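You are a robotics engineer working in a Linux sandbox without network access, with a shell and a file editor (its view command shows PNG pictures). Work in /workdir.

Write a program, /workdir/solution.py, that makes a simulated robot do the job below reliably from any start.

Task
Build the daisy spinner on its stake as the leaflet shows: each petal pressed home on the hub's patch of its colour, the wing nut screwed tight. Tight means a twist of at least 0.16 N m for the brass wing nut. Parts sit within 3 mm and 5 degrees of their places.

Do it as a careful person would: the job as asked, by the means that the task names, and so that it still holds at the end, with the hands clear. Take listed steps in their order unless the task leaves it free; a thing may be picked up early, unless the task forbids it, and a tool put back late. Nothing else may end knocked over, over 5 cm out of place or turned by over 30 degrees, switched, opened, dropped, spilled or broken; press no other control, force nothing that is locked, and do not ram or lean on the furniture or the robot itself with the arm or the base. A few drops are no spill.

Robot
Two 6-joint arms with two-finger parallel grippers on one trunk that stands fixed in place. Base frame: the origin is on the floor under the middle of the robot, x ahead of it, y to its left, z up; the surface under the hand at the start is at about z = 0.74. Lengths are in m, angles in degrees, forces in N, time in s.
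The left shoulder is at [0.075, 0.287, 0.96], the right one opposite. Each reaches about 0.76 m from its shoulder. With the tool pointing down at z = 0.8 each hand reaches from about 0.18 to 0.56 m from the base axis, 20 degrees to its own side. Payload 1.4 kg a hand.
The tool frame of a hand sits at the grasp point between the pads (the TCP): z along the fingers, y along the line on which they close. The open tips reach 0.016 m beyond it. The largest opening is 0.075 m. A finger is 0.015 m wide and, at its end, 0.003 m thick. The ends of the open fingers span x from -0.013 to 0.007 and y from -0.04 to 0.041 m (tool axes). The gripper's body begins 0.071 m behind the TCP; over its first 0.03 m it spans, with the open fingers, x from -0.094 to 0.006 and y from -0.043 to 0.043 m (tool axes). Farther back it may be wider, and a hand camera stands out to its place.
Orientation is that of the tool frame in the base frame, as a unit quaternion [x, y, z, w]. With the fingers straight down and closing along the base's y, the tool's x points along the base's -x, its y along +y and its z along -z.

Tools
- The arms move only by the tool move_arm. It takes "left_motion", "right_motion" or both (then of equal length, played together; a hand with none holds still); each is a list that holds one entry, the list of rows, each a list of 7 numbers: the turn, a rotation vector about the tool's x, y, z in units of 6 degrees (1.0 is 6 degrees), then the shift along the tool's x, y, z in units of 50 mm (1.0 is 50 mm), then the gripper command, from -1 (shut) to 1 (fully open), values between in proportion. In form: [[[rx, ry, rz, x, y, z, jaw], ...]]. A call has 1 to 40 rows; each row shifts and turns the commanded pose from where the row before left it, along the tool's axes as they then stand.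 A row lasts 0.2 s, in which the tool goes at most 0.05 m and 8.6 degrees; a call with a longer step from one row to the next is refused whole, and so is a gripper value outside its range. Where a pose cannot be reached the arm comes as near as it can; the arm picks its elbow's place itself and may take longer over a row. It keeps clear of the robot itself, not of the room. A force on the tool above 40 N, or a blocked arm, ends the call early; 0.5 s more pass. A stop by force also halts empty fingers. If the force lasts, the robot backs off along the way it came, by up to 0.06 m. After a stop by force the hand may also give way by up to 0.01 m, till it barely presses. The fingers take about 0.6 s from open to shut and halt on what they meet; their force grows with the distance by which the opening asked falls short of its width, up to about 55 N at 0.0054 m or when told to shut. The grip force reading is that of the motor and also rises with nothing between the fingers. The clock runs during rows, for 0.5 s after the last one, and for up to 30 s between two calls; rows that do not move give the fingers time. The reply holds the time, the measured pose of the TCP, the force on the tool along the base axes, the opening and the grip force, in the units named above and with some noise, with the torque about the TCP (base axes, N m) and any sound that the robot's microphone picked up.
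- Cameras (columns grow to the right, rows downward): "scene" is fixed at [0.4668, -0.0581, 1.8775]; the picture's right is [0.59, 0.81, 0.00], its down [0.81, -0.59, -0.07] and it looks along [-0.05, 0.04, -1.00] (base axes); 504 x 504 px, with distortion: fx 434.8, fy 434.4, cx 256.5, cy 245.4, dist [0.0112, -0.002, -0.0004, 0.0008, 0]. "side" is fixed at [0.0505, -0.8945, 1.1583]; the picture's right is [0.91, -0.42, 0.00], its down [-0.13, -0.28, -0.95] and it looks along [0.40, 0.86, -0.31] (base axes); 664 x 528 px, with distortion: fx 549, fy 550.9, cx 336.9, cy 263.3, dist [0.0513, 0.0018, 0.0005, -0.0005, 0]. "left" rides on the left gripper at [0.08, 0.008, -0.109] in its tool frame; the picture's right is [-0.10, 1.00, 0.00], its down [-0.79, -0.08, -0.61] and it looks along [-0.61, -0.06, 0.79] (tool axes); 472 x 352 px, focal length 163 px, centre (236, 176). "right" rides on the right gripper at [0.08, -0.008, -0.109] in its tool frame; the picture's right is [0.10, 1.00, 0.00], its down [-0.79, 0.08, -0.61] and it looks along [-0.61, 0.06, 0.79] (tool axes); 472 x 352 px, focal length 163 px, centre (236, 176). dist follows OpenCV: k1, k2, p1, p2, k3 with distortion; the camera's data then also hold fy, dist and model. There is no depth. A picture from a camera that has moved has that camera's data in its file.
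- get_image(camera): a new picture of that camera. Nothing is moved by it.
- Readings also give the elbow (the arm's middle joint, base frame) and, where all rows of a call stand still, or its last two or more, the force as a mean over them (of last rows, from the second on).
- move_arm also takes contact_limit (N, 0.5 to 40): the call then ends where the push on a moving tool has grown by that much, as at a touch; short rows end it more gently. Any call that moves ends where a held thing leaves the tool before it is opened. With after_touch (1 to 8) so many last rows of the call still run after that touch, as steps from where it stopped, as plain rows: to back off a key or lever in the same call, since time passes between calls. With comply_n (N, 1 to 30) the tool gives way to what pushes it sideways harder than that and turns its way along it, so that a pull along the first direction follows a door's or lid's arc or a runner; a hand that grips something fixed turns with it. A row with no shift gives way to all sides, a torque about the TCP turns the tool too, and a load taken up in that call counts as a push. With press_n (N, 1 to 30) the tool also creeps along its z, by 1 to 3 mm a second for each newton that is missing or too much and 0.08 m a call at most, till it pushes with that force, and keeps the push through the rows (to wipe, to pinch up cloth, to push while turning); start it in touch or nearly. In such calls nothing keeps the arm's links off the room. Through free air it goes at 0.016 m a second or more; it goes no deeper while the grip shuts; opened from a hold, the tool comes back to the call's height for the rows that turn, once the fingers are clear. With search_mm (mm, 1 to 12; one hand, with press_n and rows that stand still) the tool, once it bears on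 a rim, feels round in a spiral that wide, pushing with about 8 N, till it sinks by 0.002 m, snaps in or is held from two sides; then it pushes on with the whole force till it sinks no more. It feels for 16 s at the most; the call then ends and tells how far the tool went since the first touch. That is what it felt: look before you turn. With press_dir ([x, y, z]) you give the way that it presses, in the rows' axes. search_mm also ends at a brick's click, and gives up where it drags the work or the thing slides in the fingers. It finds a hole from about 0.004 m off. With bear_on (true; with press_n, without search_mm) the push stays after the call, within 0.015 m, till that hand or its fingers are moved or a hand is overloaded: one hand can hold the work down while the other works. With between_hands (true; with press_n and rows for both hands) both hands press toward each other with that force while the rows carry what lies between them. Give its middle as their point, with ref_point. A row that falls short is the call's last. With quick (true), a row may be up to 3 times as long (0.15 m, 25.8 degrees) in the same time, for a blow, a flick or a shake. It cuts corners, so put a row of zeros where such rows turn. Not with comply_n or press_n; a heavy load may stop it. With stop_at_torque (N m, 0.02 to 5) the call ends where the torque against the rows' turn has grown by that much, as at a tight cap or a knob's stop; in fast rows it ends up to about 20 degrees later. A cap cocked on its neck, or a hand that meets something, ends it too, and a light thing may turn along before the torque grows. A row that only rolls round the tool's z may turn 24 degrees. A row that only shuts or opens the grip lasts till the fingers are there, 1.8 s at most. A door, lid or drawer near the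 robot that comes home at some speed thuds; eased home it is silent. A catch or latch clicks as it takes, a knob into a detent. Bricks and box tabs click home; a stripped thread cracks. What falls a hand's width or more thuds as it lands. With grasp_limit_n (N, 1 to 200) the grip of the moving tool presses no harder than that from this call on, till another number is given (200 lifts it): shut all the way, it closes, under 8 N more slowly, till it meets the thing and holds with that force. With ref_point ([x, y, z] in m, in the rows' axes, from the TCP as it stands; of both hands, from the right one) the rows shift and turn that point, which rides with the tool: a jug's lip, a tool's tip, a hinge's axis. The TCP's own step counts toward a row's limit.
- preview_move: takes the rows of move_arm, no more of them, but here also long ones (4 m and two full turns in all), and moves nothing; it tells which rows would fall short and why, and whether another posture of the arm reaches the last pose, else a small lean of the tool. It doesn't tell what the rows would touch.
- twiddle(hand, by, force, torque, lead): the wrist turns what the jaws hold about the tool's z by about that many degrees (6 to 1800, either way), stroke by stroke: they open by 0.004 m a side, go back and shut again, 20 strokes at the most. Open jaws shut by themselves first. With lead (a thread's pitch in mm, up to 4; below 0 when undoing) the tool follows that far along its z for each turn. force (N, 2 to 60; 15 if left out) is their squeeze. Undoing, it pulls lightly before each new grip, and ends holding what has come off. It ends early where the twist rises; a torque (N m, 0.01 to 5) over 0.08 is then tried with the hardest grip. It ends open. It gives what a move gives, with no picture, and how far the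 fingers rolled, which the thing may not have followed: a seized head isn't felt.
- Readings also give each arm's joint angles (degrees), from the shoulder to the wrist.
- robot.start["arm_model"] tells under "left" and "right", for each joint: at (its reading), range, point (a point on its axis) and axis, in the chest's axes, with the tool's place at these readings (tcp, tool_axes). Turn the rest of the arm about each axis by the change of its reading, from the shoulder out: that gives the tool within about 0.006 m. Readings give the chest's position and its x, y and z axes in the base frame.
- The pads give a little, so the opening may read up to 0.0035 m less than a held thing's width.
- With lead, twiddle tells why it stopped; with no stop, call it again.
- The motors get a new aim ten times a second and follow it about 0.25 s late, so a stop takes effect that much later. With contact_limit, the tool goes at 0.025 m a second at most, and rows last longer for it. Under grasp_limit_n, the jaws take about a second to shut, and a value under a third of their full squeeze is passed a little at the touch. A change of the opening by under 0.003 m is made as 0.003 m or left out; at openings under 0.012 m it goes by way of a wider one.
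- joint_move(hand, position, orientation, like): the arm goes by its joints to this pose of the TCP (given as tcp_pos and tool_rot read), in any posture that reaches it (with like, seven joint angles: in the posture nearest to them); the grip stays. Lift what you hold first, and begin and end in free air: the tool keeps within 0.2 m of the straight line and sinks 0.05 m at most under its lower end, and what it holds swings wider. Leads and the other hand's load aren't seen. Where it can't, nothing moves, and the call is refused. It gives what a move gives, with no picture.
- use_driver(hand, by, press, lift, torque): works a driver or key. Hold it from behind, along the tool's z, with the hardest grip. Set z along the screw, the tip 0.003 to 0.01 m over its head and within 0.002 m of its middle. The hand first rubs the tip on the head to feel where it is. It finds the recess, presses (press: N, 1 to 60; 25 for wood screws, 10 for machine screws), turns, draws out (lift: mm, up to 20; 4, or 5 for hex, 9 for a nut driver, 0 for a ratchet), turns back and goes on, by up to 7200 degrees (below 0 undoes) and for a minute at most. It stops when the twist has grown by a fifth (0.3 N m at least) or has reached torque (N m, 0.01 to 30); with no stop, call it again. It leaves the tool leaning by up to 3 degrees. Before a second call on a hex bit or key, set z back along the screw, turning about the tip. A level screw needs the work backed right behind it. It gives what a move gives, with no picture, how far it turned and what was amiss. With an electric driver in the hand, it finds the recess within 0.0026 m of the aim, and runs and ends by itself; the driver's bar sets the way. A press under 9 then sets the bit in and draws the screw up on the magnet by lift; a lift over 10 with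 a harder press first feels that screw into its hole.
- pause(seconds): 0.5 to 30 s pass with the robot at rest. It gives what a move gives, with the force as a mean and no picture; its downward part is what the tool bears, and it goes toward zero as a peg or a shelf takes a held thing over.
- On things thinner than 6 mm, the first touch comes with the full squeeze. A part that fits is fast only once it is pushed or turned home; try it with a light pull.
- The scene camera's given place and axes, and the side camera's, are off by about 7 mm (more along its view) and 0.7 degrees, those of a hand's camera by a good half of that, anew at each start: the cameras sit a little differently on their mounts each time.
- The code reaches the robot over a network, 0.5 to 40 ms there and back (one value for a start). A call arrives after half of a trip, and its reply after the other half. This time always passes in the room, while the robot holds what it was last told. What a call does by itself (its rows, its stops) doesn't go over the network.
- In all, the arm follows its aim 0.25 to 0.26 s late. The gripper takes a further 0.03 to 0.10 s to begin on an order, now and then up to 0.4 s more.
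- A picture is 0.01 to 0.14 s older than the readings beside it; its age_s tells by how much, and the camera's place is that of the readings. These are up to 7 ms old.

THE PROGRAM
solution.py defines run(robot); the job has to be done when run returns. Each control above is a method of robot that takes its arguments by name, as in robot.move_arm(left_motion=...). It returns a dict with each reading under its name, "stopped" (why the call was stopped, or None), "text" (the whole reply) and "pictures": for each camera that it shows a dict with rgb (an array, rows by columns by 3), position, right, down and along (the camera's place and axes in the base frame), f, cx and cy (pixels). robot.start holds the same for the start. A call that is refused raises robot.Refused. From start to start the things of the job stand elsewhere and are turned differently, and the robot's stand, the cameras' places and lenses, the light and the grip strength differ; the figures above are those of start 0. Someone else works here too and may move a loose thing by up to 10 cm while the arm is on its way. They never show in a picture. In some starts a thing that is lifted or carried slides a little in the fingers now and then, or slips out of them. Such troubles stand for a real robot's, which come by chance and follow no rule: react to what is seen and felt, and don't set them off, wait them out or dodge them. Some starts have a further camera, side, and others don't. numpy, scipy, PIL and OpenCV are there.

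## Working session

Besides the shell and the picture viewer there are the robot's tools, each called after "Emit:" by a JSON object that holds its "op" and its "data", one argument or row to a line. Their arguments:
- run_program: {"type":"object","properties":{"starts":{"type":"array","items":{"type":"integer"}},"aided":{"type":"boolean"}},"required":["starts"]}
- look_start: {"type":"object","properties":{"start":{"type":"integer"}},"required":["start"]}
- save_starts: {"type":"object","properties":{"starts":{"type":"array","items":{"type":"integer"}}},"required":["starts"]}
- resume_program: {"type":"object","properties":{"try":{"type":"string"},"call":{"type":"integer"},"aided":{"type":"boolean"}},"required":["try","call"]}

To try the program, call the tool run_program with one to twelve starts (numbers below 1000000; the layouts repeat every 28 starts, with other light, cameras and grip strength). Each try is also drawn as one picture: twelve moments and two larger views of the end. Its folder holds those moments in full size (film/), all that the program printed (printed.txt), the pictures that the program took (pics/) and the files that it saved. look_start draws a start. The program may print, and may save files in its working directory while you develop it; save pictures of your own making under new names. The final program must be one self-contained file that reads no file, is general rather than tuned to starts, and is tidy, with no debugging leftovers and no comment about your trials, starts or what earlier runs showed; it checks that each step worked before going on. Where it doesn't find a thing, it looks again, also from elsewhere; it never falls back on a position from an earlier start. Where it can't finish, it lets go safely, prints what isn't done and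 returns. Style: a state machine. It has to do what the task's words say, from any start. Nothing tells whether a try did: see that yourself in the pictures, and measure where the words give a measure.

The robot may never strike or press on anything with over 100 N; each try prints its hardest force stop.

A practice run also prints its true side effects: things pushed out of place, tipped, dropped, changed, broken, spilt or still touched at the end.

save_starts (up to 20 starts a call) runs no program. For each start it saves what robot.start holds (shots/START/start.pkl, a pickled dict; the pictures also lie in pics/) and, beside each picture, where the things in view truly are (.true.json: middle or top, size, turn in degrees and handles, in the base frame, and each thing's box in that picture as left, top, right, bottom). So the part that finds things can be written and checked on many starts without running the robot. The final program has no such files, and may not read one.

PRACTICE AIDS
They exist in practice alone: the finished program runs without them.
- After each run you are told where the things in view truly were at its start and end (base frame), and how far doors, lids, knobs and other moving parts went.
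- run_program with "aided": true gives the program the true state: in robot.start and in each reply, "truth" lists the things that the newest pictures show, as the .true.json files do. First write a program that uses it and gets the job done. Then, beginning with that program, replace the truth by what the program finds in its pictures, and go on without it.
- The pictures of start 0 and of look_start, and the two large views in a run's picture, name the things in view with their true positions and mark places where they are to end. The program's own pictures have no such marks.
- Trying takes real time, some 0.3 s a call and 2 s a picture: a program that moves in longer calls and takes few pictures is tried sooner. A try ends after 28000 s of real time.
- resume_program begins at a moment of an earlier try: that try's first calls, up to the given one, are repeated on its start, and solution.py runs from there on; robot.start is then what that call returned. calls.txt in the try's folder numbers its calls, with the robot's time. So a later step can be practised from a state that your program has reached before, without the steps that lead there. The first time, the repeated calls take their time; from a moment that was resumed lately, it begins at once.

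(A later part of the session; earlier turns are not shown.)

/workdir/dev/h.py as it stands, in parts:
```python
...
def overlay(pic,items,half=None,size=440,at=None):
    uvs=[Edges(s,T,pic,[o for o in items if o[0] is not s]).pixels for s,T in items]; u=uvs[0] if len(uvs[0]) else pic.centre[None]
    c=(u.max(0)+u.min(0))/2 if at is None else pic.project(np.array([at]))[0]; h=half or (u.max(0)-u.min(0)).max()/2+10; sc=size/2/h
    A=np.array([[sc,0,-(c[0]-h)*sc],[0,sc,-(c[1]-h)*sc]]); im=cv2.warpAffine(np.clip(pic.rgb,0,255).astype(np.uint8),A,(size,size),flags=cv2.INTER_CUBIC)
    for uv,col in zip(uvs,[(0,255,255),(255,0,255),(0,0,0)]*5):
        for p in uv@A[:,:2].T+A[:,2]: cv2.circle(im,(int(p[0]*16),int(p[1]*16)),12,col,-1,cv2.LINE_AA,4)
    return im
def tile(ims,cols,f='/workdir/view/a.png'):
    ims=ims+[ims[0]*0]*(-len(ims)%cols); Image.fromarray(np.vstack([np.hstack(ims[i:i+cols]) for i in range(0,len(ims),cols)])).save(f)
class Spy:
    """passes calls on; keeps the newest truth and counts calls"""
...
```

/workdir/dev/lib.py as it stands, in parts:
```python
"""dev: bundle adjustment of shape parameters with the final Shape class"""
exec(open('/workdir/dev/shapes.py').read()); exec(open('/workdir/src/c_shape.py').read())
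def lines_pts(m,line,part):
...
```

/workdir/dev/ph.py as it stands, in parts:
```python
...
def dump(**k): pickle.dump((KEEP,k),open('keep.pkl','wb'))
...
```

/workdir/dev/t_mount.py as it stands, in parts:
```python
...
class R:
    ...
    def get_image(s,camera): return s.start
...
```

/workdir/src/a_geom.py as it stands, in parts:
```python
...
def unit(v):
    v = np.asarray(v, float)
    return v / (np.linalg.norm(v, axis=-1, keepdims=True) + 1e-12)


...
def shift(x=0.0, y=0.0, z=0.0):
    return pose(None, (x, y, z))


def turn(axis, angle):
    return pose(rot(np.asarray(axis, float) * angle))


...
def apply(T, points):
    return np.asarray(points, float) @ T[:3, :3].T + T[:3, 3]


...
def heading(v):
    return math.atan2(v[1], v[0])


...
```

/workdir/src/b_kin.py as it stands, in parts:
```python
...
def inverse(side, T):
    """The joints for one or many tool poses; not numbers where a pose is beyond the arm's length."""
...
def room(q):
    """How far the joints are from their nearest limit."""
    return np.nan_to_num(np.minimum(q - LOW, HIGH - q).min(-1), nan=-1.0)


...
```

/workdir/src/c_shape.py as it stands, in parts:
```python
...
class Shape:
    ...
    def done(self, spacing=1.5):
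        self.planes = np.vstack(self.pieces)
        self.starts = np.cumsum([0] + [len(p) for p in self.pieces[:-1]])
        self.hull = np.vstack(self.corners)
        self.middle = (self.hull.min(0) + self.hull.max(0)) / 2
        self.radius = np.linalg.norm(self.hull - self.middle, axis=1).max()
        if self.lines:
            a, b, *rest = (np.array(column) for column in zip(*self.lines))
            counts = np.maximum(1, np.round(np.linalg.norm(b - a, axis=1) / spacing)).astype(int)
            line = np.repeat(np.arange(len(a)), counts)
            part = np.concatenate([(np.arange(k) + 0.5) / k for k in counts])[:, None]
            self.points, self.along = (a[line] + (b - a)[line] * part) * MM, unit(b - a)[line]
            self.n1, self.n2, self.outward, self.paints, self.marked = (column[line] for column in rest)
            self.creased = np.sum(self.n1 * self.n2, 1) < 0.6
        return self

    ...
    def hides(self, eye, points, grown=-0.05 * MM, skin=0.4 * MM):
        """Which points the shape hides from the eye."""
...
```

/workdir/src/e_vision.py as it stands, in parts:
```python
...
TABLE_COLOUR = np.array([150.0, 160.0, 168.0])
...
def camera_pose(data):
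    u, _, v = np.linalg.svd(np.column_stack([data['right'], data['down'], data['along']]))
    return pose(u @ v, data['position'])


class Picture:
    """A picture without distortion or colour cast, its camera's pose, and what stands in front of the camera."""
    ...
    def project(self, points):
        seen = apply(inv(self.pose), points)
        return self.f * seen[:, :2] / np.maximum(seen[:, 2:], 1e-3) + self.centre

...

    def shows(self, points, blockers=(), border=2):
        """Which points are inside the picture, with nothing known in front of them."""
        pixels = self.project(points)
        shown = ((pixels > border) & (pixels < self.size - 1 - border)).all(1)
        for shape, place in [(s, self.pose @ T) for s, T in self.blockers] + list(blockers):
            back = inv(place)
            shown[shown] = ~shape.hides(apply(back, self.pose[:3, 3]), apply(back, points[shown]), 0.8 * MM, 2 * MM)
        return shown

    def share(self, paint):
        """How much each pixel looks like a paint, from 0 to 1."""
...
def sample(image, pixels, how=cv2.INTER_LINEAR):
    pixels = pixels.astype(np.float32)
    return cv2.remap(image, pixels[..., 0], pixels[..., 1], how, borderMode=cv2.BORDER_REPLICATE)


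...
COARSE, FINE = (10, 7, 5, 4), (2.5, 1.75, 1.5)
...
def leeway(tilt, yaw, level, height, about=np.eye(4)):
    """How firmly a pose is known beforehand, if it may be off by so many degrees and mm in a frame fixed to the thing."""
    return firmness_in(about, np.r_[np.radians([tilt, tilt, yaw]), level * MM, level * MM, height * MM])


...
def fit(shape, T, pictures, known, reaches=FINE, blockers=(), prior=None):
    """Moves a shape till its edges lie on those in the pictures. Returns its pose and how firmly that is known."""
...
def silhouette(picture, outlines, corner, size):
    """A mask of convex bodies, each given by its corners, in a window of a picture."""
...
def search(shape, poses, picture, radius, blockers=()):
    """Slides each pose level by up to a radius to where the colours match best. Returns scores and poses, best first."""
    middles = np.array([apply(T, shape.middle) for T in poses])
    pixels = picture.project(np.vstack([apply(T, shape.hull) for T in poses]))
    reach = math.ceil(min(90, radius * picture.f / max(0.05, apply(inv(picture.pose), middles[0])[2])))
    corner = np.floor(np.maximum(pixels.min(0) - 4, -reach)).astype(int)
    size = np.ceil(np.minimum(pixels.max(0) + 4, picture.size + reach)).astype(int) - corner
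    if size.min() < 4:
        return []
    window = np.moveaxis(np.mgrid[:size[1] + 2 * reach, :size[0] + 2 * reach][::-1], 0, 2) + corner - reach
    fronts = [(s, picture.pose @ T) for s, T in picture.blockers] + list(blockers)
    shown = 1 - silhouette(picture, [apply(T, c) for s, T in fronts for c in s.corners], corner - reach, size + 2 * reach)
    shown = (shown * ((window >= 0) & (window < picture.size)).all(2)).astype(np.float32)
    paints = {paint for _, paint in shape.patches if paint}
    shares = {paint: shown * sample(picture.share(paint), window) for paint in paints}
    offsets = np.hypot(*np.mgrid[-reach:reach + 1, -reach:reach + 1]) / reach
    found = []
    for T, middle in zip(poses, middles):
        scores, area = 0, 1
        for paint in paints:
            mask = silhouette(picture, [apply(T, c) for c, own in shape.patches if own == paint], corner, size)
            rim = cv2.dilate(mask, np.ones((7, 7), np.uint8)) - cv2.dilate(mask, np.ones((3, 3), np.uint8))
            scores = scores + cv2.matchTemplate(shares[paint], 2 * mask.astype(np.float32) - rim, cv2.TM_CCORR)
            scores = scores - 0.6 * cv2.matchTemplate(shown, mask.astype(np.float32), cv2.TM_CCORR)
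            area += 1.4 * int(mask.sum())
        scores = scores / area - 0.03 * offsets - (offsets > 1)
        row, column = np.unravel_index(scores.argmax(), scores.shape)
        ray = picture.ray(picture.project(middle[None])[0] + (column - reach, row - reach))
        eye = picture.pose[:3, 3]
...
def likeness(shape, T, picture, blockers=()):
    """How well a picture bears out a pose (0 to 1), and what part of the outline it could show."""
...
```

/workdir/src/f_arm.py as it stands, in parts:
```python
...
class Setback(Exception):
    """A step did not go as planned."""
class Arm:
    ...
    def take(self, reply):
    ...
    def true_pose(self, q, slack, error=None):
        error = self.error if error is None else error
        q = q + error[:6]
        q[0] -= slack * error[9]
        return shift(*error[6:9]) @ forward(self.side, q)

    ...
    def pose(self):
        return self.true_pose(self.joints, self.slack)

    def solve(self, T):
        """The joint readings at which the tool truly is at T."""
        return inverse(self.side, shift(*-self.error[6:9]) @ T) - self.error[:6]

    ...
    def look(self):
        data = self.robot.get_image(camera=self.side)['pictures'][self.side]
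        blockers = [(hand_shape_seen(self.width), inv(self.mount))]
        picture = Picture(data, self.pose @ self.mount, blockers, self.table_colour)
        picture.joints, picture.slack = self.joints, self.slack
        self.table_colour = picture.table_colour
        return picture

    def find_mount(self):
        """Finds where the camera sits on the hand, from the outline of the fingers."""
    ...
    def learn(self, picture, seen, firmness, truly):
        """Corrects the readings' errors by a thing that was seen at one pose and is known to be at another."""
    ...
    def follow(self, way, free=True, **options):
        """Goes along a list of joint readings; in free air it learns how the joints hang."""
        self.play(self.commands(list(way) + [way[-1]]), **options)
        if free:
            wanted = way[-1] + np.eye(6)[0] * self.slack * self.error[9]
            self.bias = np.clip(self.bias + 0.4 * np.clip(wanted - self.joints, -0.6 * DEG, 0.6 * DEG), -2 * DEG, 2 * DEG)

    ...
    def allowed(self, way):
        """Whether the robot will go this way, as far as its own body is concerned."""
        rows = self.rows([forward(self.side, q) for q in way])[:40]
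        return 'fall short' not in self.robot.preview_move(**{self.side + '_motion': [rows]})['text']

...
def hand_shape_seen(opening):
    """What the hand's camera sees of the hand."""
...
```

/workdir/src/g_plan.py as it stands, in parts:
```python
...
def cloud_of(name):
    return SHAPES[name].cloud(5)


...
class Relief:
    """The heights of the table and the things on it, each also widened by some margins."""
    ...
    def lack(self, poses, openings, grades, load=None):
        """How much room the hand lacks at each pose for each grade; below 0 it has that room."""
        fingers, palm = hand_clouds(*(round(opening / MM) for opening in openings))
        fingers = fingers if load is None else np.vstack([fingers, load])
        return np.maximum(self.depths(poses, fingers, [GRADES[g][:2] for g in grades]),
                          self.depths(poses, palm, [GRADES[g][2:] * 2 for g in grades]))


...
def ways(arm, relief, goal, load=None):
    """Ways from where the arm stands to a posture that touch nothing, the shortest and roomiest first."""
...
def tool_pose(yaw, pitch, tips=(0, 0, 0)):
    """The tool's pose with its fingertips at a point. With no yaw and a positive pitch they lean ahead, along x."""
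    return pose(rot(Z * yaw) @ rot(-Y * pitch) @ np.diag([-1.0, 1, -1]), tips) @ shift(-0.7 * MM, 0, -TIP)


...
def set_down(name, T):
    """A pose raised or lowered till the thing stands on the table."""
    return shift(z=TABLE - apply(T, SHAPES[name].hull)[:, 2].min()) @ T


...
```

View /workdir/view/a.png

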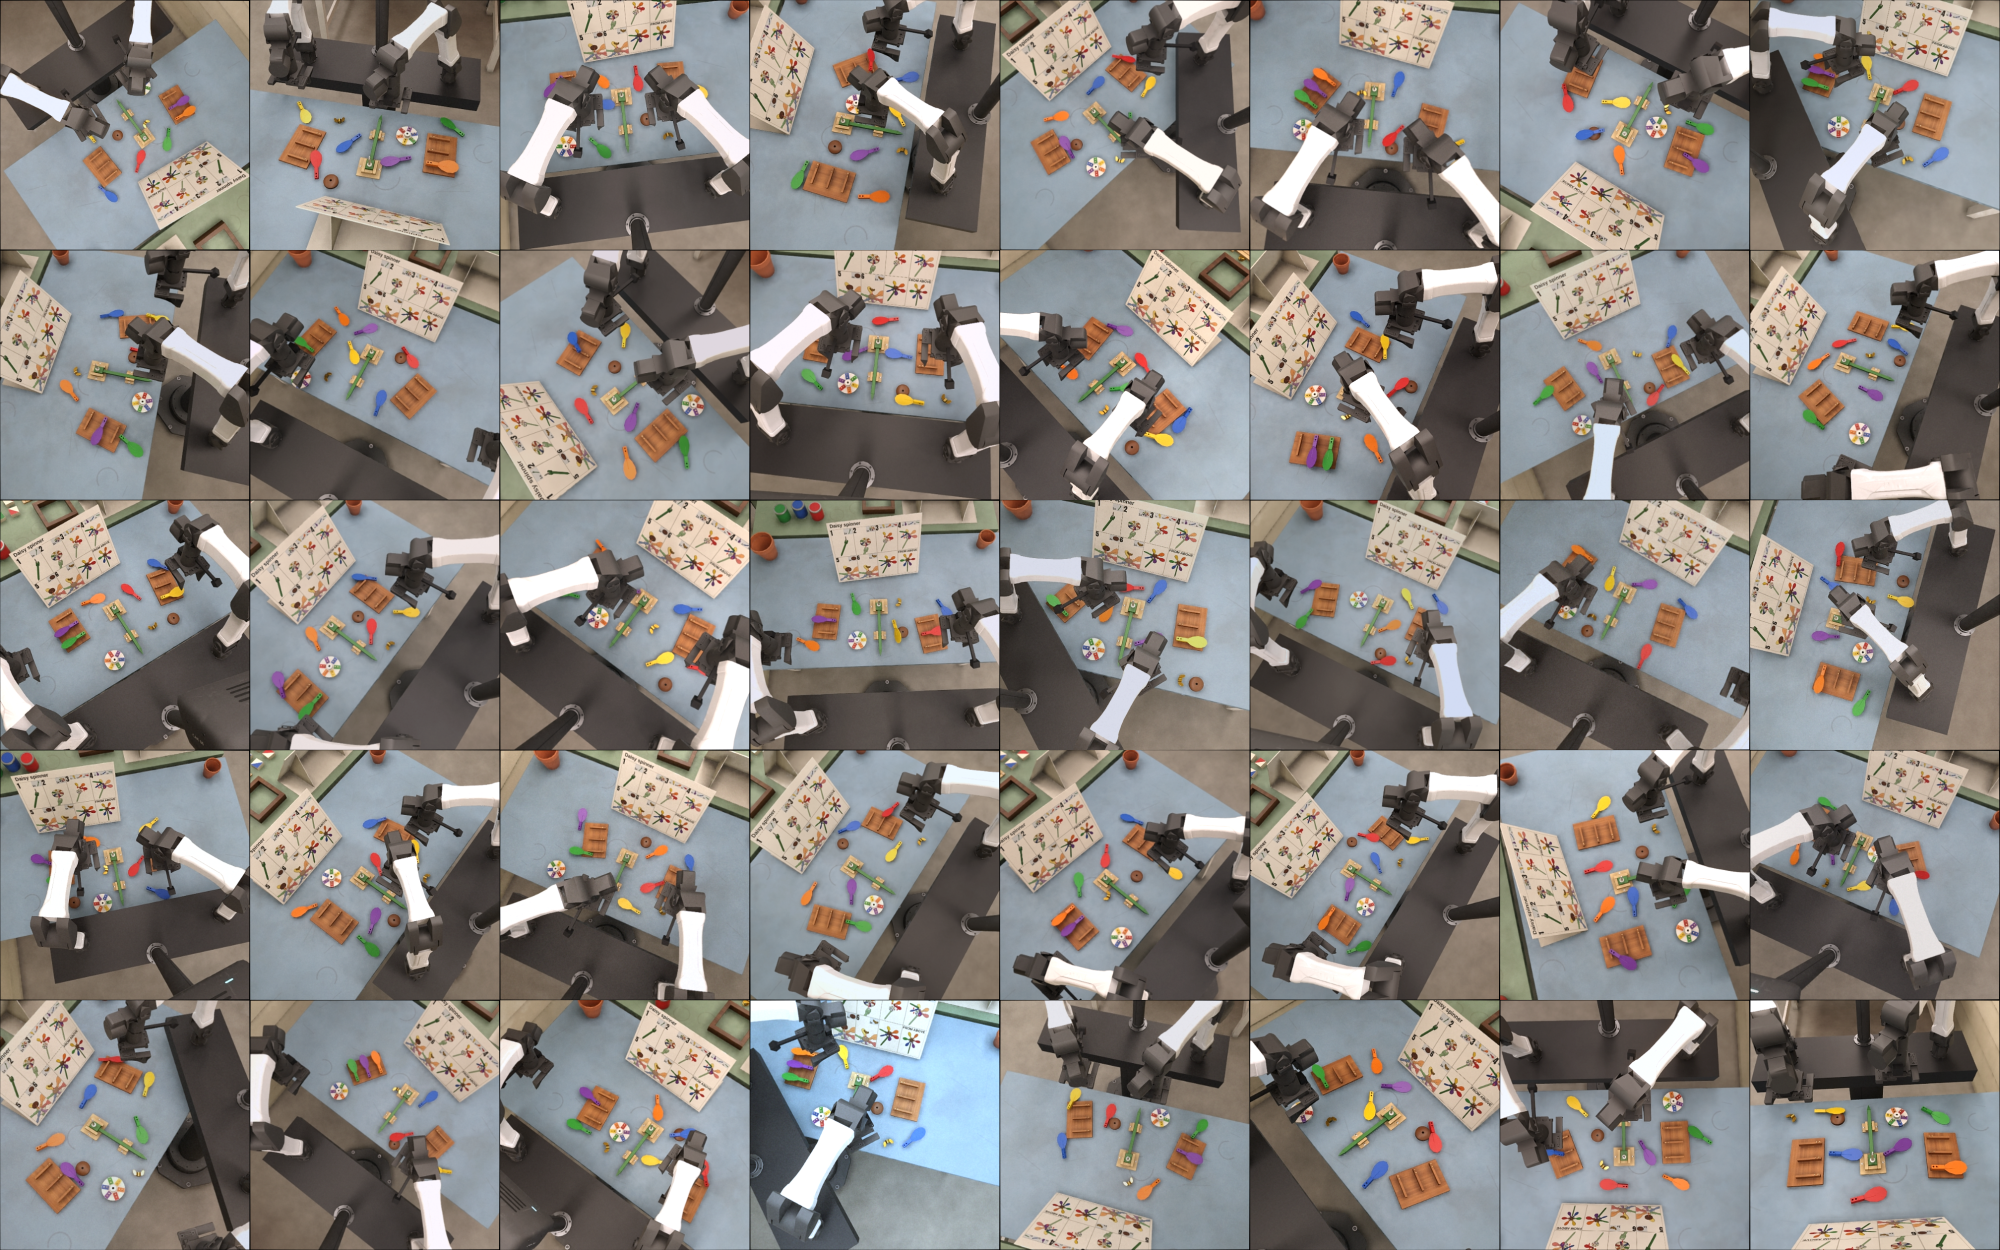

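```bash
cd /workdir && cat > src/h_scene.py <<'EOF'
# --------------------------------------------------------- what lies where

RACKS = ('left rack', 'right rack')
STAND = 'stake in its cradle'
GRID_STEP = 0.005
GRID = np.stack(np.meshgrid(np.arange(0.13, 0.86, GRID_STEP), np.arange(-0.66, 0.66, GRID_STEP), TABLE + 0.01, indexing='ij'), 3)[:, :, 0]
# The point of each thing around which its colour is densest, and the width of that spot, in mm.
SPOTS = {STAND: ((-90, 0, 15), 30), 'leaflet': ((0, 0, 0), 0), 'hub': ((0, 0, 12), 22), 'centre': ((0, 0, 12), 14),
         'nut': ((0, 0, 11), 8), **dict.fromkeys(RACKS, ((0, 0, 7), 35)), **dict.fromkeys(PATCHES, ((72, 0, 7), 14))}
ON_TABLE = leeway(0.05, 10, 20, 0.2)


def flat(x, y, yaw):
    return pose(rot(Z * yaw), (x, y, 0))


def spot_of(name, T):
    return apply(T, np.array(SPOTS[name][0]) * MM)


def postures(name, spot):
    """The ways in which a thing may lie with its coloured spot over a point of the table."""
    if name == 'nut':
        lies = [(90, range(0, 360, 15)), (0, range(0, 180, 15))]
    elif name in PATCHES:
        lies = [(-13, range(0, 360, 12)), (35, range(0, 360, 12))]
    else:
        lies = [(0, {'centre': [0], 'hub': range(0, 360, 15), STAND: range(-88, 89, 4)}.get(name, range(0, 180, 9)))]
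    poses = []
    for roll, yaws in lies:
        T = set_down(name, turn(X, roll * DEG))
        poses += [flat(*spot[:2], yaw * DEG) @ shift(*-spot_of(name, T)[:2]) @ T for yaw in yaws]
    return poses


def colour_spots(name, picture, masks, count):
    """The places on the table where a picture shows most of a thing's colours."""
    covered = silhouette(picture, [apply(T, c) for shape, T in picture.fronts(masks) for c in shape.corners], (0, 0), picture.size)
    pixels = picture.project(GRID.reshape(-1, 3)).reshape(*GRID.shape[:2], 2)
    shown = ((pixels > 0) & (pixels < picture.size - 1)).all(2) & (sample(covered, pixels, cv2.INTER_NEAREST) == 0)
    width = SPOTS[name][1] * MM / GRID_STEP
    density = np.prod([cv2.GaussianBlur(sample(picture.share(paint), pixels) * shown, (0, 0), width) + 1e-4
                       for paint in SHAPES[name].colours], axis=0) ** (1 / len(SHAPES[name].colours))
    peaks = np.flatnonzero((density == ndimage.maximum_filter(density, 2 * int(1.5 * width) + 1)) & (density > 0.01))
    return GRID.reshape(-1, 3)[peaks[np.argsort(-density.flat[peaks])][:count]]


class Scene:
    """Where the things are. The frame is the base's, as far as the cradle's first sighting tells."""

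    def __init__(self):
        self.places = {'robot': np.eye(4)}

    def without(self, *names):
        return {name: T for name, T in self.places.items() if name not in names}

    def shapes(self, *without):
        return [(SHAPES[name], T) for name, T in self.without(*without).items()]
EOF
python3 - <<'EOF'
s=open('/workdir/src/c_shape.py').read()
s=s.replace("""        self.radius = np""","""        self.colours = sorted({paint for _, paint in self.patches if paint})
        self.radius = np""")
open('/workdir/src/c_shape.py','w').write(s)
s=open('/workdir/src/e_vision.py').read()
s=s.replace("""    def shows(self, points""","""    def fronts(self, blockers):
        return [(shape, self.pose @ T) for shape, T in self.blockers] + list(blockers)

    def shows(self, points""")
s=s.replace("[(s, self.pose @ T) for s, T in self.blockers] + list(blockers):","self.fronts(blockers):")
s=s.replace("""    fronts = [(s, picture.pose @ T) for s, T in picture.blockers] + list(blockers)
    shown = 1 - silhouette(picture, [apply(T, c) for s, T in fronts for c in s.corners], corner - reach, size + 2 * reach)
""","""    shown = 1 - silhouette(picture, picture.outlines(blockers), corner - reach, size + 2 * reach)
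""")
s=s.replace("""    def shows(self, points""","""    def outlines(self, blockers):
        return [apply(T, corners) for shape, T in self.fronts(blockers) for corners in shape.corners]

    def shows(self, points""")
s=s.replace("""    paints = {paint for _, paint in shape.patches if paint}
    shares = {paint: shown * sample(picture.share(paint), window) for paint in paints}""","""    shares = {paint: shown * sample(picture.share(paint), window) for paint in shape.colours}""")
s=s.replace("for paint in paints:\n            mask","for paint in shape.colours:\n            mask")
open('/workdir/src/e_vision.py','w').write(s)
s=open('/workdir/src/h_scene.py').read()
s=s.replace("[apply(T, c) for shape, T in picture.fronts(masks) for c in shape.corners]","picture.outlines(masks)")
open('/workdir/src/h_scene.py','w').write(s)
EOF
cat > src/i_body.py <<'EOF'
# ------------------------------------------------- both arms in the room

EYE, SIGHT = np.array([0.08, 0, -0.109]), np.array([-0.25, 0, 0.968])
# The hand's yaw, pitch and roll (degrees), and the camera's distance, for the views from which an arm learns its errors.
LESSONS = ((0, 10, 0, 0.28), (70, 0, 0, 0.24), (-70, 0, 0, 0.24), (0, 30, 0, 0.22),
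           (90, -10, -25, 0.23), (-90, -10, 25, 0.23), (30, 20, 0, 0.21))


def outward(arm, point):
    """The heading from the arm's turret to a point."""
    return heading(point - TURRET * (1, SIDES[arm.side], 1))


def leaning(arm, point, lean, yaw, pitch=0, roll=0):
    """The tool's axes, turned by some degrees from upright and then leant so that the fingers point away from the turret."""
    return (rot(Z * outward(arm, point)) @ rot(-Y * lean * DEG) @ rot(Z * yaw * DEG) @ rot(X * roll * DEG)
            @ tool_pose(0, pitch * DEG)[:3, :3])


def gaze(R, point, distance):
    """The tool's pose with these axes at which its camera has a clear view of a point."""
    return pose(R, point - R @ (EYE + distance * SIGHT))


def parking_place(arm):
    k = SIDES[arm.side]
    return pose(tool_pose(k * 60 * DEG, 0)[:3, :3], (0.2, k * 0.55, 0.97))


class Body:
    """The two arms, of which one works while the other is parked, and the part that the working one holds."""

    def __init__(self, robot, scene):
        self.robot, self.scene = robot, scene
        self.arms = [Arm(robot, side) for side in SIDES]
        self.arm = None
        self.part, self.held = None, None

    def relief(self, *without):
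        return Relief(self.scene.without(self.part, *without))

    def load(self):
        return None if self.part is None else apply(self.held, cloud_of(self.part))

    def swing(self, goal):
        """Takes the working arm to a posture by a way that touches nothing."""
        if room(goal) < -1 * DEG:
            raise Setback(f'the {self.arm.side} arm cannot take that posture')
        for way in ways(self.arm, self.relief(), goal, self.load())[:4]:
            if self.arm.allowed(way):
                return self.arm.follow(way)
        raise Setback(f'there is no free way for the {self.arm.side} arm')

    def go(self, T):
        self.swing(self.arm.solve(T))

    def stow(self, arm):
        """Lets the robot find the way to an arm's parking place, from high over the table."""
        T = parking_place(arm)
        arm.take(self.robot.joint_move(hand=arm.side, position=T[:3, 3].tolist(),
                                       orientation=Rotation.from_matrix(T[:3, :3]).as_quat().tolist()))
        arm.command = T

    def use(self, arm):
        """Makes an arm the working one, or with None parks both."""
        if self.arm not in (arm, None):
            self.swing(inverse(self.arm.side, parking_place(self.arm)))
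        self.arm = arm

    def overview(self):
        """The fixed camera's picture."""
        data = self.robot.get_image(camera='scene')['pictures']['scene']
        return Picture(data, camera_pose(data))

    def views(self, points, distances, count, without=()):
        """Pictures of some points on the table, from directions well apart."""
        arm, middle = self.arm, points.mean(0)
        options = [(gaze(leaning(arm, middle, lean, yaw), middle, distance), 20 * distance)
                   for distance in distances for lean in (-15, 0, 15, 30, 45, 58) for yaw in range(-90, 91, 30)]
        poses, costs = (np.array(column) for column in zip(*options))
        free = (room(arm.solve(poses)) > 2 * DEG) & (self.relief().lack(poses, (arm.width, arm.opening), (PASSING,))[:, 0] < 0)
        poses, costs = poses[free], costs[free]
        eyes = (poses @ arm.mount)[:, :3, 3]
        for shape, T in self.scene.shapes('robot', *without):
            if np.linalg.norm(apply(T, shape.middle) - middle) < shape.radius + 0.1:
                costs += [5 * shape.hides(eye, apply(inv(T), points)).mean() for eye in apply(inv(T), eyes)]
        sights = unit(eyes - middle)
        costs += 2 * (1 - sights[:, 2])
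        pictures = []
        for _ in range(count + 4):
            if len(pictures) == count or not np.isfinite(costs).any():
                break
            k = (costs + 0.25 * abs(arm.solve(poses) - arm.joints).max(1)).argmin()
            costs[k] = np.inf
            try:
                self.go(poses[k])
            except Setback:
                continue
            pictures.append(arm.look())
            costs += 4 * np.maximum(0, 1 - np.arccos(np.clip(sights @ sights[k], -1, 1)) / (45 * DEG))
        return pictures

    def calibrate(self):
        """Learns the working arm's errors from views of the cradle, and returns these views."""
        arm, cradle = self.arm, self.scene.places['cradle']
        point, pictures = apply(cradle, (-0.04, 0, 0.02)), []
        for *angles, distance in LESSONS:
            for lean in (0, 10, 20, 30):
                try:
                    self.go(gaze(leaning(arm, point, lean, *angles), point, distance))
                    break
                except Setback:
                    continue
            picture = arm.look()
            pictures.append(picture)
            options = []
            for _, T in search(SHAPES[STAND], [cradle @ turn(Z, yaw * DEG) for yaw in (-8, -4, 0, 4, 8)], picture,
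                               0.06 if len(arm.sightings) < 3 else 0.02)[:2]:
                T = fit(SHAPES[STAND], T, [picture], leeway(4, 4, 15, 15), COARSE)[0]
                T, firmness = fit(SHAPES['cradle'], T, [picture], leeway(4, 4, 15, 15), FINE, [(SHAPES['stake'], T)])
                options.append((likeness(SHAPES['cradle'], T, picture, [(SHAPES['stake'], T)])[0], T, firmness))
            score, T, firmness = max(options, key=lambda option: option[0], default=(0, None, None))
            if score > 0.5:
                arm.learn(picture, T, firmness, cradle)
        if len(arm.sightings) < 4:
            raise Setback(f'the {arm.side} camera did not see the cradle well enough')
        for picture in pictures:
            picture.pose = arm.true_pose(picture.joints, picture.slack) @ arm.mount
        return pictures
EOF
cat > dev/d.py <<'EOF'
"""dev: helpers that go with the final modules"""
exec(open('/workdir/dev/h.py').read())
def stake_truth(t):
    a=(t['yaw']+90)*DEG; return pose(rot(Z*a),(t['centre'][0],t['centre'][1],TABLE))@shift(0.1175)
def petal_truth(t):
    col=t['name'].split()[0]; return pose(rot(Z*(t['yaw']+PATCHES[col])*DEG)@rot(-X*t['tilt']*DEG),t['centre'])@shift(-0.049,0,-0.0073)
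def world(tr):
    W={'robot':np.eye(4)}; W['stake']=W['cradle']=stake_truth(tr['spinner stake'])
    for n,t in tr.items():
        c=np.array(t['centre']); R=rot(Z*t['yaw']*DEG)
        if n.endswith(' petal'): W[n.split()[0]]=petal_truth(t)
        elif 'rack' in n: W[n.split()[0]+' rack']=pose(R,(*c[:2],TABLE))
        elif 'hub' in n: W['hub']=pose(R,(*c[:2],TABLE))
        elif 'centre' in n: W['centre']=pose(R,(*c[:2],c[2]-0.008))
        elif 'nut' in n: W['nut']=pose(R@rot(X*90*DEG),c)@shift(z=-0.0125)
        elif 'leaflet' in n: W['leaflet']=pose(R@rot(Z*90*DEG),(*c[:2],TABLE))@shift(-0.0965)
    return W
TR=pickle.load(open('/workdir/dev/truths.pkl','rb'))
START=int(os.getcwd().split('start')[-1]) if '_start' in os.getcwd() else None
def pack(p,width=0.075):
    d=dict(p.__dict__); d['shares']={}; d['rgb']=np.clip(np.round(p.rgb*(p.table_colour/TABLE_COLOUR)),0,255).astype(np.uint8); d['blockers']=[(None,T) for s,T in p.blockers]; d['width']=width; return d
def unpack(d):
    p=Picture.__new__(Picture); p.__dict__.update(d); p.rgb=(p.rgb*(TABLE_COLOUR/p.table_colour)).astype(np.float32); p.shares={}; p.blockers=[(hand_shape_seen(d['width']),T) for s,T in d['blockers']]; return p
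PARTS=['hub','yellow','orange','red','purple','blue','green','centre','nut']
EOF
cat > solution.py <<'EOF'
exec(open('/workdir/dev/d.py').read())
def run(robot):
    robot=Spy(robot); sc=Scene(); b=Body(robot,sc); out={'cal':{},'views':{}}
    try:
        print('mount',[round(a.find_mount(),2) for a in b.arms])
        for a in b.arms: b.stow(a)
        out['scene']=robot.get_image(camera='scene')['pictures']['scene']
        tr=dict(TR[START%28]); tr.update(robot.truth); W=world(tr); sc.places.update(W)
        if 'leaflet' not in W: sc.places['leaflet']=W['stake']@shift(0.17)
        for a in b.arms:
            b.use(a); out['cal'][a.side]=[pack(p) for p in b.calibrate()]; print(a.side,len(a.sightings),np.degrees(a.error[:6]),a.error[6:9]*1000,a.reply['time_s'])
            for n in PARTS:
                if (W[n][1,3]>0.02)==(a.side=='left'):
                    out['views'][n]=[pack(p) for p in b.views(apply(W[n],cloud_of(n)[::len(cloud_of(n))//12]),(0.19,0.23,0.28),2,[n])]
            print({n:len(v) for n,v in out['views'].items()},a.reply['time_s'])
    except Exception:
        import traceback; traceback.print_exc()
    out['truth']=robot.truth; print('cpu',time.process_time()); pickle.dump(out,open('data.pkl','wb'))
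EOF
python3 -c "exec(open('dev/d.py').read()); print(len(TR), [len(TR[k]) for k in range(28)])"
```

```text
40 [12, 13, 12, 12, 11, 12, 12, 13, 12, 12, 12, 12, 12, 12, 12, 12, 12, 12, 12, 12, 13, 12, 12, 13, 13, 12, 12, 12]
```

Emit:
{"op": "run_program", "data": {
  "starts": [0,35],
  "aided": true
}}

```text
start 0: the program ran to its end; ended at 152 s after 103 calls; force stops 0; side effects: none; picture: runs/032_start0/film.png
truly, at the start (base frame, m): spinner hub middle [0.299, 0.151, 0.752], turned -141.0 degrees; daisy centre middle [0.432, -0.106, 0.748], turned 140.0 degrees; red petal middle [0.607, -0.091, 0.748], turned 127.0 degrees; orange petal middle [0.548, 0.245, 0.771], turned 25.0 degrees; yellow petal middle [0.332, -0.228, 0.748], turned 65.0 degrees; green petal middle [0.604, 0.093, 0.748], turned 137.0 degrees; blue petal middle [0.646, -0.323, 0.748], turned 137.0 degrees; purple petal middle [0.483, 0.251, 0.771], turned 145.0 degrees; brass wing nut middle [0.469, 0.051, 0.748], turned 112.0 degrees; spinner stake middle [0.408, 0.0, 0.787], turned -90.0 degrees; right petal rack middle [0.517, -0.266, 0.754], turned -87.0 degrees; left petal rack middle [0.484, 0.242, 0.754], turned 85.0 degrees
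truly, at the end (base frame, m): spinner hub middle [0.299, 0.151, 0.752], turned -141.0 degrees; daisy centre middle [0.432, -0.106, 0.748], turned 140.0 degrees; red petal middle [0.607, -0.091, 0.748], turned 127.0 degrees; orange petal middle [0.548, 0.245, 0.771], turned 25.0 degrees; yellow petal middle [0.332, -0.228, 0.748], turned 65.0 degrees; green petal middle [0.604, 0.093, 0.748], turned 137.0 degrees; blue petal middle [0.646, -0.323, 0.748], turned 137.0 degrees; purple petal middle [0.483, 0.251, 0.771], turned 145.0 degrees; brass wing nut middle [0.469, 0.051, 0.748], turned 112.0 degrees; spinner stake middle [0.408, 0.0, 0.787], turned -90.0 degrees; right petal rack middle [0.517, -0.266, 0.754], turned -87.0 degrees; left petal rack middle [0.484, 0.242, 0.754], turned 85.0 degrees; daisy spinner leaflet middle [0.805, 0.036, 0.873], turned -96.0 degrees
mount [0.91, 0.91]
left 7 [-0.33 -0.04  0.63  0.28 -1.04 -1.56] [6.26 8.51 2.06] 34.4
{'hub': 2, 'orange': 2, 'purple': 2, 'green': 2, 'nut': 2} 77.3
right 7 [-0.33 -0.05  0.52 -2.01 -1.33  2.81] [-9.75  1.78  4.15] 115.7
{'hub': 2, 'orange': 2, 'purple': 2, 'green': 2, 'nut': 2, 'yellow': 2, 'red': 2, 'blue': 2, 'centre': 2} 151.9
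cpu 5.349716243

start 35: the program ran to its end; ended at 124 s after 86 calls; force stops 0; side effects: none; picture: runs/032_start35/film.png
truly, at the start (base frame, m): spinner hub middle [0.257, 0.066, 0.752], turned -114.0 degrees; daisy centre middle [0.483, -0.022, 0.748], turned -46.0 degrees; red petal middle [0.583, 0.104, 0.749], turned 2.0 degrees; orange petal middle [0.331, 0.36, 0.771], turned 74.0 degrees; yellow petal middle [0.477, 0.264, 0.748], turned -45.0 degrees; green petal middle [0.241, 0.273, 0.771], turned -46.0 degrees; blue petal middle [0.552, -0.216, 0.748], turned 129.0 degrees; purple petal middle [0.285, 0.315, 0.771], turned -166.0 degrees; brass wing nut middle [0.446, -0.176, 0.748], turned -5.0 degrees; left petal rack middle [0.292, 0.31, 0.754], turned 134.0 degrees; spinner stake middle [0.394, 0.041, 0.787], turned -45.0 degrees; daisy spinner leaflet middle [0.691, 0.294, 0.873], turned -46.0 degrees; right petal rack middle [0.622, -0.057, 0.754], turned -45.0 degrees
truly, at the end (base frame, m): spinner hub middle [0.257, 0.066, 0.752], turned -114.0 degrees; daisy centre middle [0.483, -0.022, 0.748], turned -46.0 degrees; red petal middle [0.583, 0.104, 0.749], turned 2.0 degrees; orange petal middle [0.331, 0.36, 0.771], turned 74.0 degrees; yellow petal middle [0.477, 0.264, 0.748], turned -45.0 degrees; green petal middle [0.241, 0.273, 0.771], turned -46.0 degrees; blue petal middle [0.552, -0.216, 0.748], turned 129.0 degrees; purple petal middle [0.285, 0.315, 0.771], turned -166.0 degrees; brass wing nut middle [0.446, -0.176, 0.748], turned -5.0 degrees; spinner stake middle [0.394, 0.041, 0.787], turned -45.0 degrees; right petal rack middle [0.622, -0.057, 0.754], turned -45.0 degrees; left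 petal rack middle [0.292, 0.31, 0.754], turned 134.0 degrees; clay pot middle [0.297, 0.764, 0.795], turned -45.0 degrees; daisy spinner leaflet middle [0.691, 0.294, 0.873], turned -46.0 degrees
mount [0.93, 0.94]
left 7 [ 0.67 -0.04  0.38  7.94 -1.38 -0.94] [32.61  4.97 -5.65] 37.7
{'hub': 2, 'yellow': 2, 'orange': 2, 'red': 2, 'purple': 2, 'green': 2} 86.3
Traceback (most recent call last):
  File "solution.py", line 11, in run
    b.use(a); out['cal'][a.side]=[pack(p) for p in b.calibrate()]; print(a.side,len(a.sightings),np.degrees(a.error[:6]),a.error[6:9]*1000,a.reply['time_s'])
                                                   ~~~~~~~~~~~^^
  File "/workdir/src/i_body.py", line 126, in calibrate
    raise Setback(f'the {arm.side} camera did not see the cradle well enough')
<run_path>.Setback: the right camera did not see the cradle well enough
cpu 4.478917226
```

```bash
cd /workdir; ls runs/032_start35/pics | grep png | tr '\n' ' '; python3 - <<'EOF'
exec(open('/workdir/dev/d.py').read())
fs=sorted(glob.glob('runs/032_start35/pics/*.png'))
ims=[np.array(Image.open(f).convert('RGB').resize((472,352))) for f in fs[-7:]+[f for f in fs if 'scene' in f][-1:]]
tile(ims,4)
EOF
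```

```text
000_left.png 000_right.png 000_scene.png 000_side.png 001_left.png 002_right.png 005_scene.png 008_left.png 012_left.png 015_left.png 019_left.png 022_left.png 027_left.png 031_left.png 034_left.png 038_left.png 041_left.png 045_left.png 048_left.png 052_left.png 055_left.png 059_left.png 062_left.png 066_left.png 069_left.png 073_left.png 080_right.png 083_right.png 087_right.png 090_right.png 094_right.png 098_right.png 101_right.png 
```

View /workdir/view/a.png

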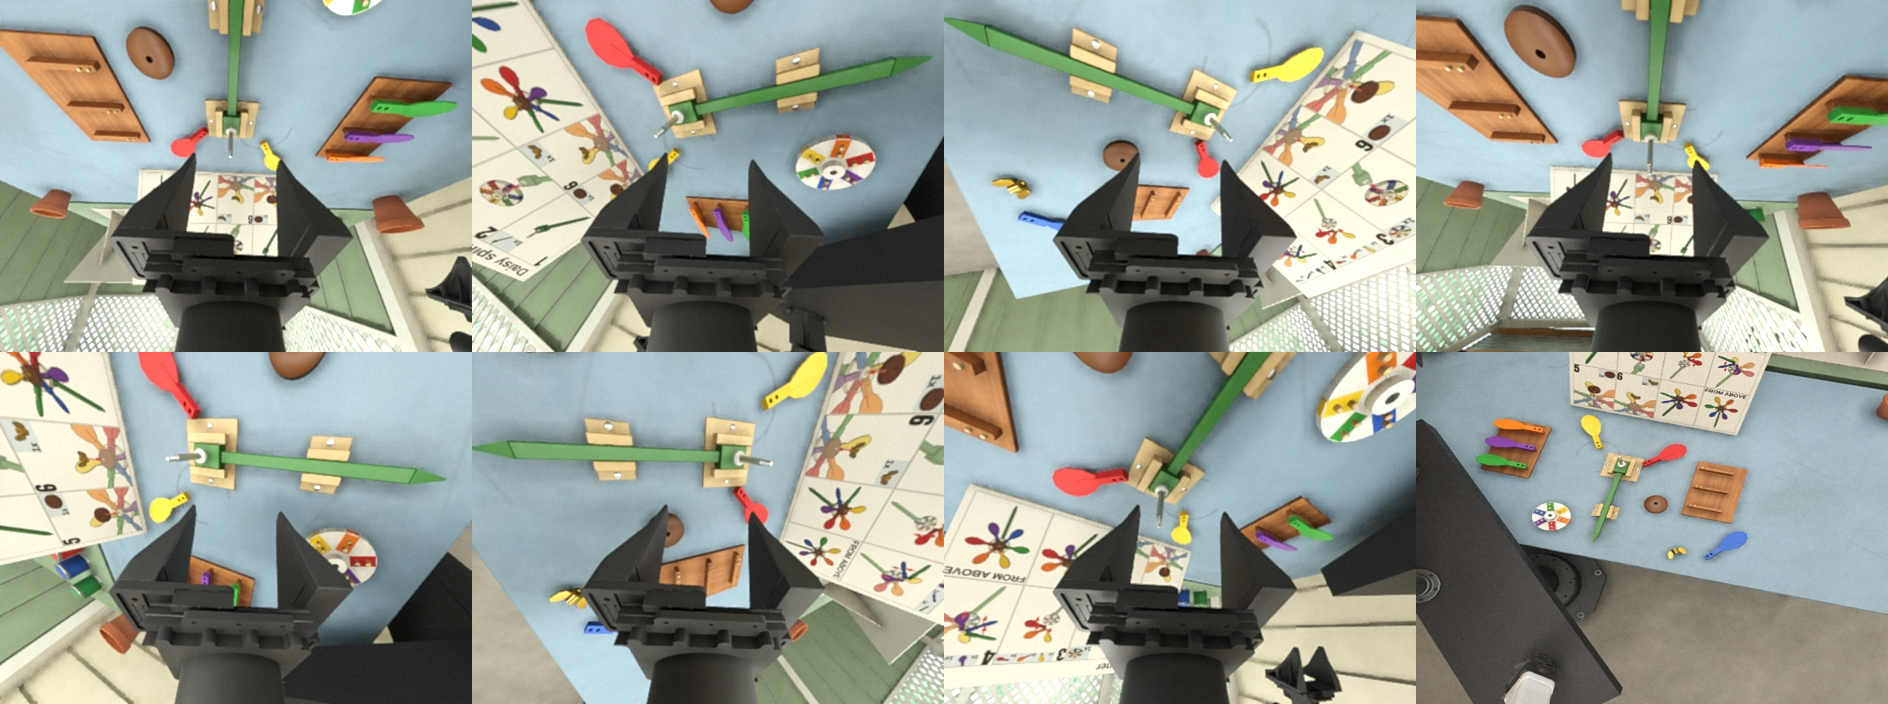

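```bash
cd /workdir && cat runs/032_start35/pics/080_right.json | head -c 600; echo; cat >> dev/d.py <<'EOF'
import json
def from_file(f,tc=None):
    d=json.load(open(f[:-4]+'.json')); d['rgb']=np.array(Image.open(f).convert('RGB')); return d
EOF
cat > dev/t3.py <<'EOF'
exec(open('/workdir/dev/d.py').read())
W=world(TR[7]); tc=None; ims=[]; cradle=W['cradle']
for f in sorted(glob.glob('runs/032_start35/pics/*right.png')):
    d=from_file(f); p=Picture(d,camera_pose(d),[(hand_shape_seen(0.075),inv(MOUNTS['right']))],tc); tc=p.table_colour
    t0=time.time(); r=search(SHAPES[STAND],[cradle@turn(Z,y*DEG) for y in (-8,-4,0,4,8)],p,0.06); t1=time.time()
    T=fit(SHAPES[STAND],r[0][1],[p],leeway(4,4,15,15),COARSE)[0]; T2,_=fit(SHAPES['cradle'],T,[p],leeway(4,4,15,15),FINE,[(SHAPES['stake'],T)])
    print(f[-13:],tc,np.round([s for s,_ in r],2),tw(inv(cradle)@T2),likeness(SHAPES['cradle'],T2,p,[(SHAPES['stake'],T2)]),t1-t0)
    ims.append(overlay(p,[(SHAPES['cradle'],T2),(SHAPES[STAND],r[0][1])],size=380))
tile(ims,5)
EOF
python3 dev/t3.py
```

```text
{"position": [0.3421, -0.0208, 0.9894], "right": [-0.7776, 0.6285, -0.0222], "down": [0.3188, 0.4243, 0.8476], "along": [0.5421, 0.652, -0.5302], "f": 163.2, "cx": 236.0, "cy": 176.0, "age_s": 0.086}
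000_right.png [188. 185. 168.] [-0.19 -0.2  -0.22 -0.24 -0.26] [  0.37  -1.66   6.54  61.07 -64.25   1.13] (0.1171985694685238, 0.45789473684210524) 0.04152846336364746
002_right.png [177. 172. 153.] [-0.19 -0.21 -0.22 -0.24 -0.26] [  0.35  -0.77   9.9   73.15 -51.6    5.13] (0.1132690082801763, 0.4708994708994709) 0.03421783447265625
080_right.png [217.5 208.5 186.5] [-0.09 -0.1  -0.11 -0.12 -0.13] [ -0.79   3.4    3.   -30.77  -1.28  -3.78] (0.17579161563089532, 0.5729166666666666) 0.05555009841918945
083_right.png [226. 219. 195.] [-0.07 -0.07 -0.2  -0.22 -0.28] [ 6.66 -2.85  2.61  5.92  7.24 -0.02] (0.15310317123581654, 0.8837209302325582) 0.07163834571838379
087_right.png [198. 193. 173.] [-0.08 -0.12 -0.2  -0.21 -0.24] [-6.3  -2.77  2.83  3.37 -3.05 -1.72] (0.15983775589536764, 0.8786407766990292) 0.08464407920837402
090_right.png [213. 205. 182.] [-0.06 -0.06 -0.08 -0.09 -0.09] [-1.02  0.53  2.61 10.44  1.84 -0.8 ] (0.4046704523122532, 0.6631578947368421) 0.12564611434936523
094_right.png [231. 223. 198.] [-0.27 -0.27 -0.35 -0.35 -0.36] [-0.88  0.04  2.76  5.94  4.35 -0.56] (0.3940946213101149, 0.8811881188118812) 0.06950139999389648
098_right.png [192. 186. 165.] [-0.26 -0.26 -0.3  -0.33 -0.35] [-1.64 -0.69  2.32  4.41 -0.28 -6.27] (0.37412589401152807, 0.8811881188118812) 0.08506298065185547
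101_right.png [224.  217.5 195. ] [ 0.02  0.01 -0.02 -0.04 -0.07] [  4.58  -5.46   0.91  19.7   11.42 -13.65] (0.22797401521030586, 0.7920792079207921) 0.12202024459838867
```

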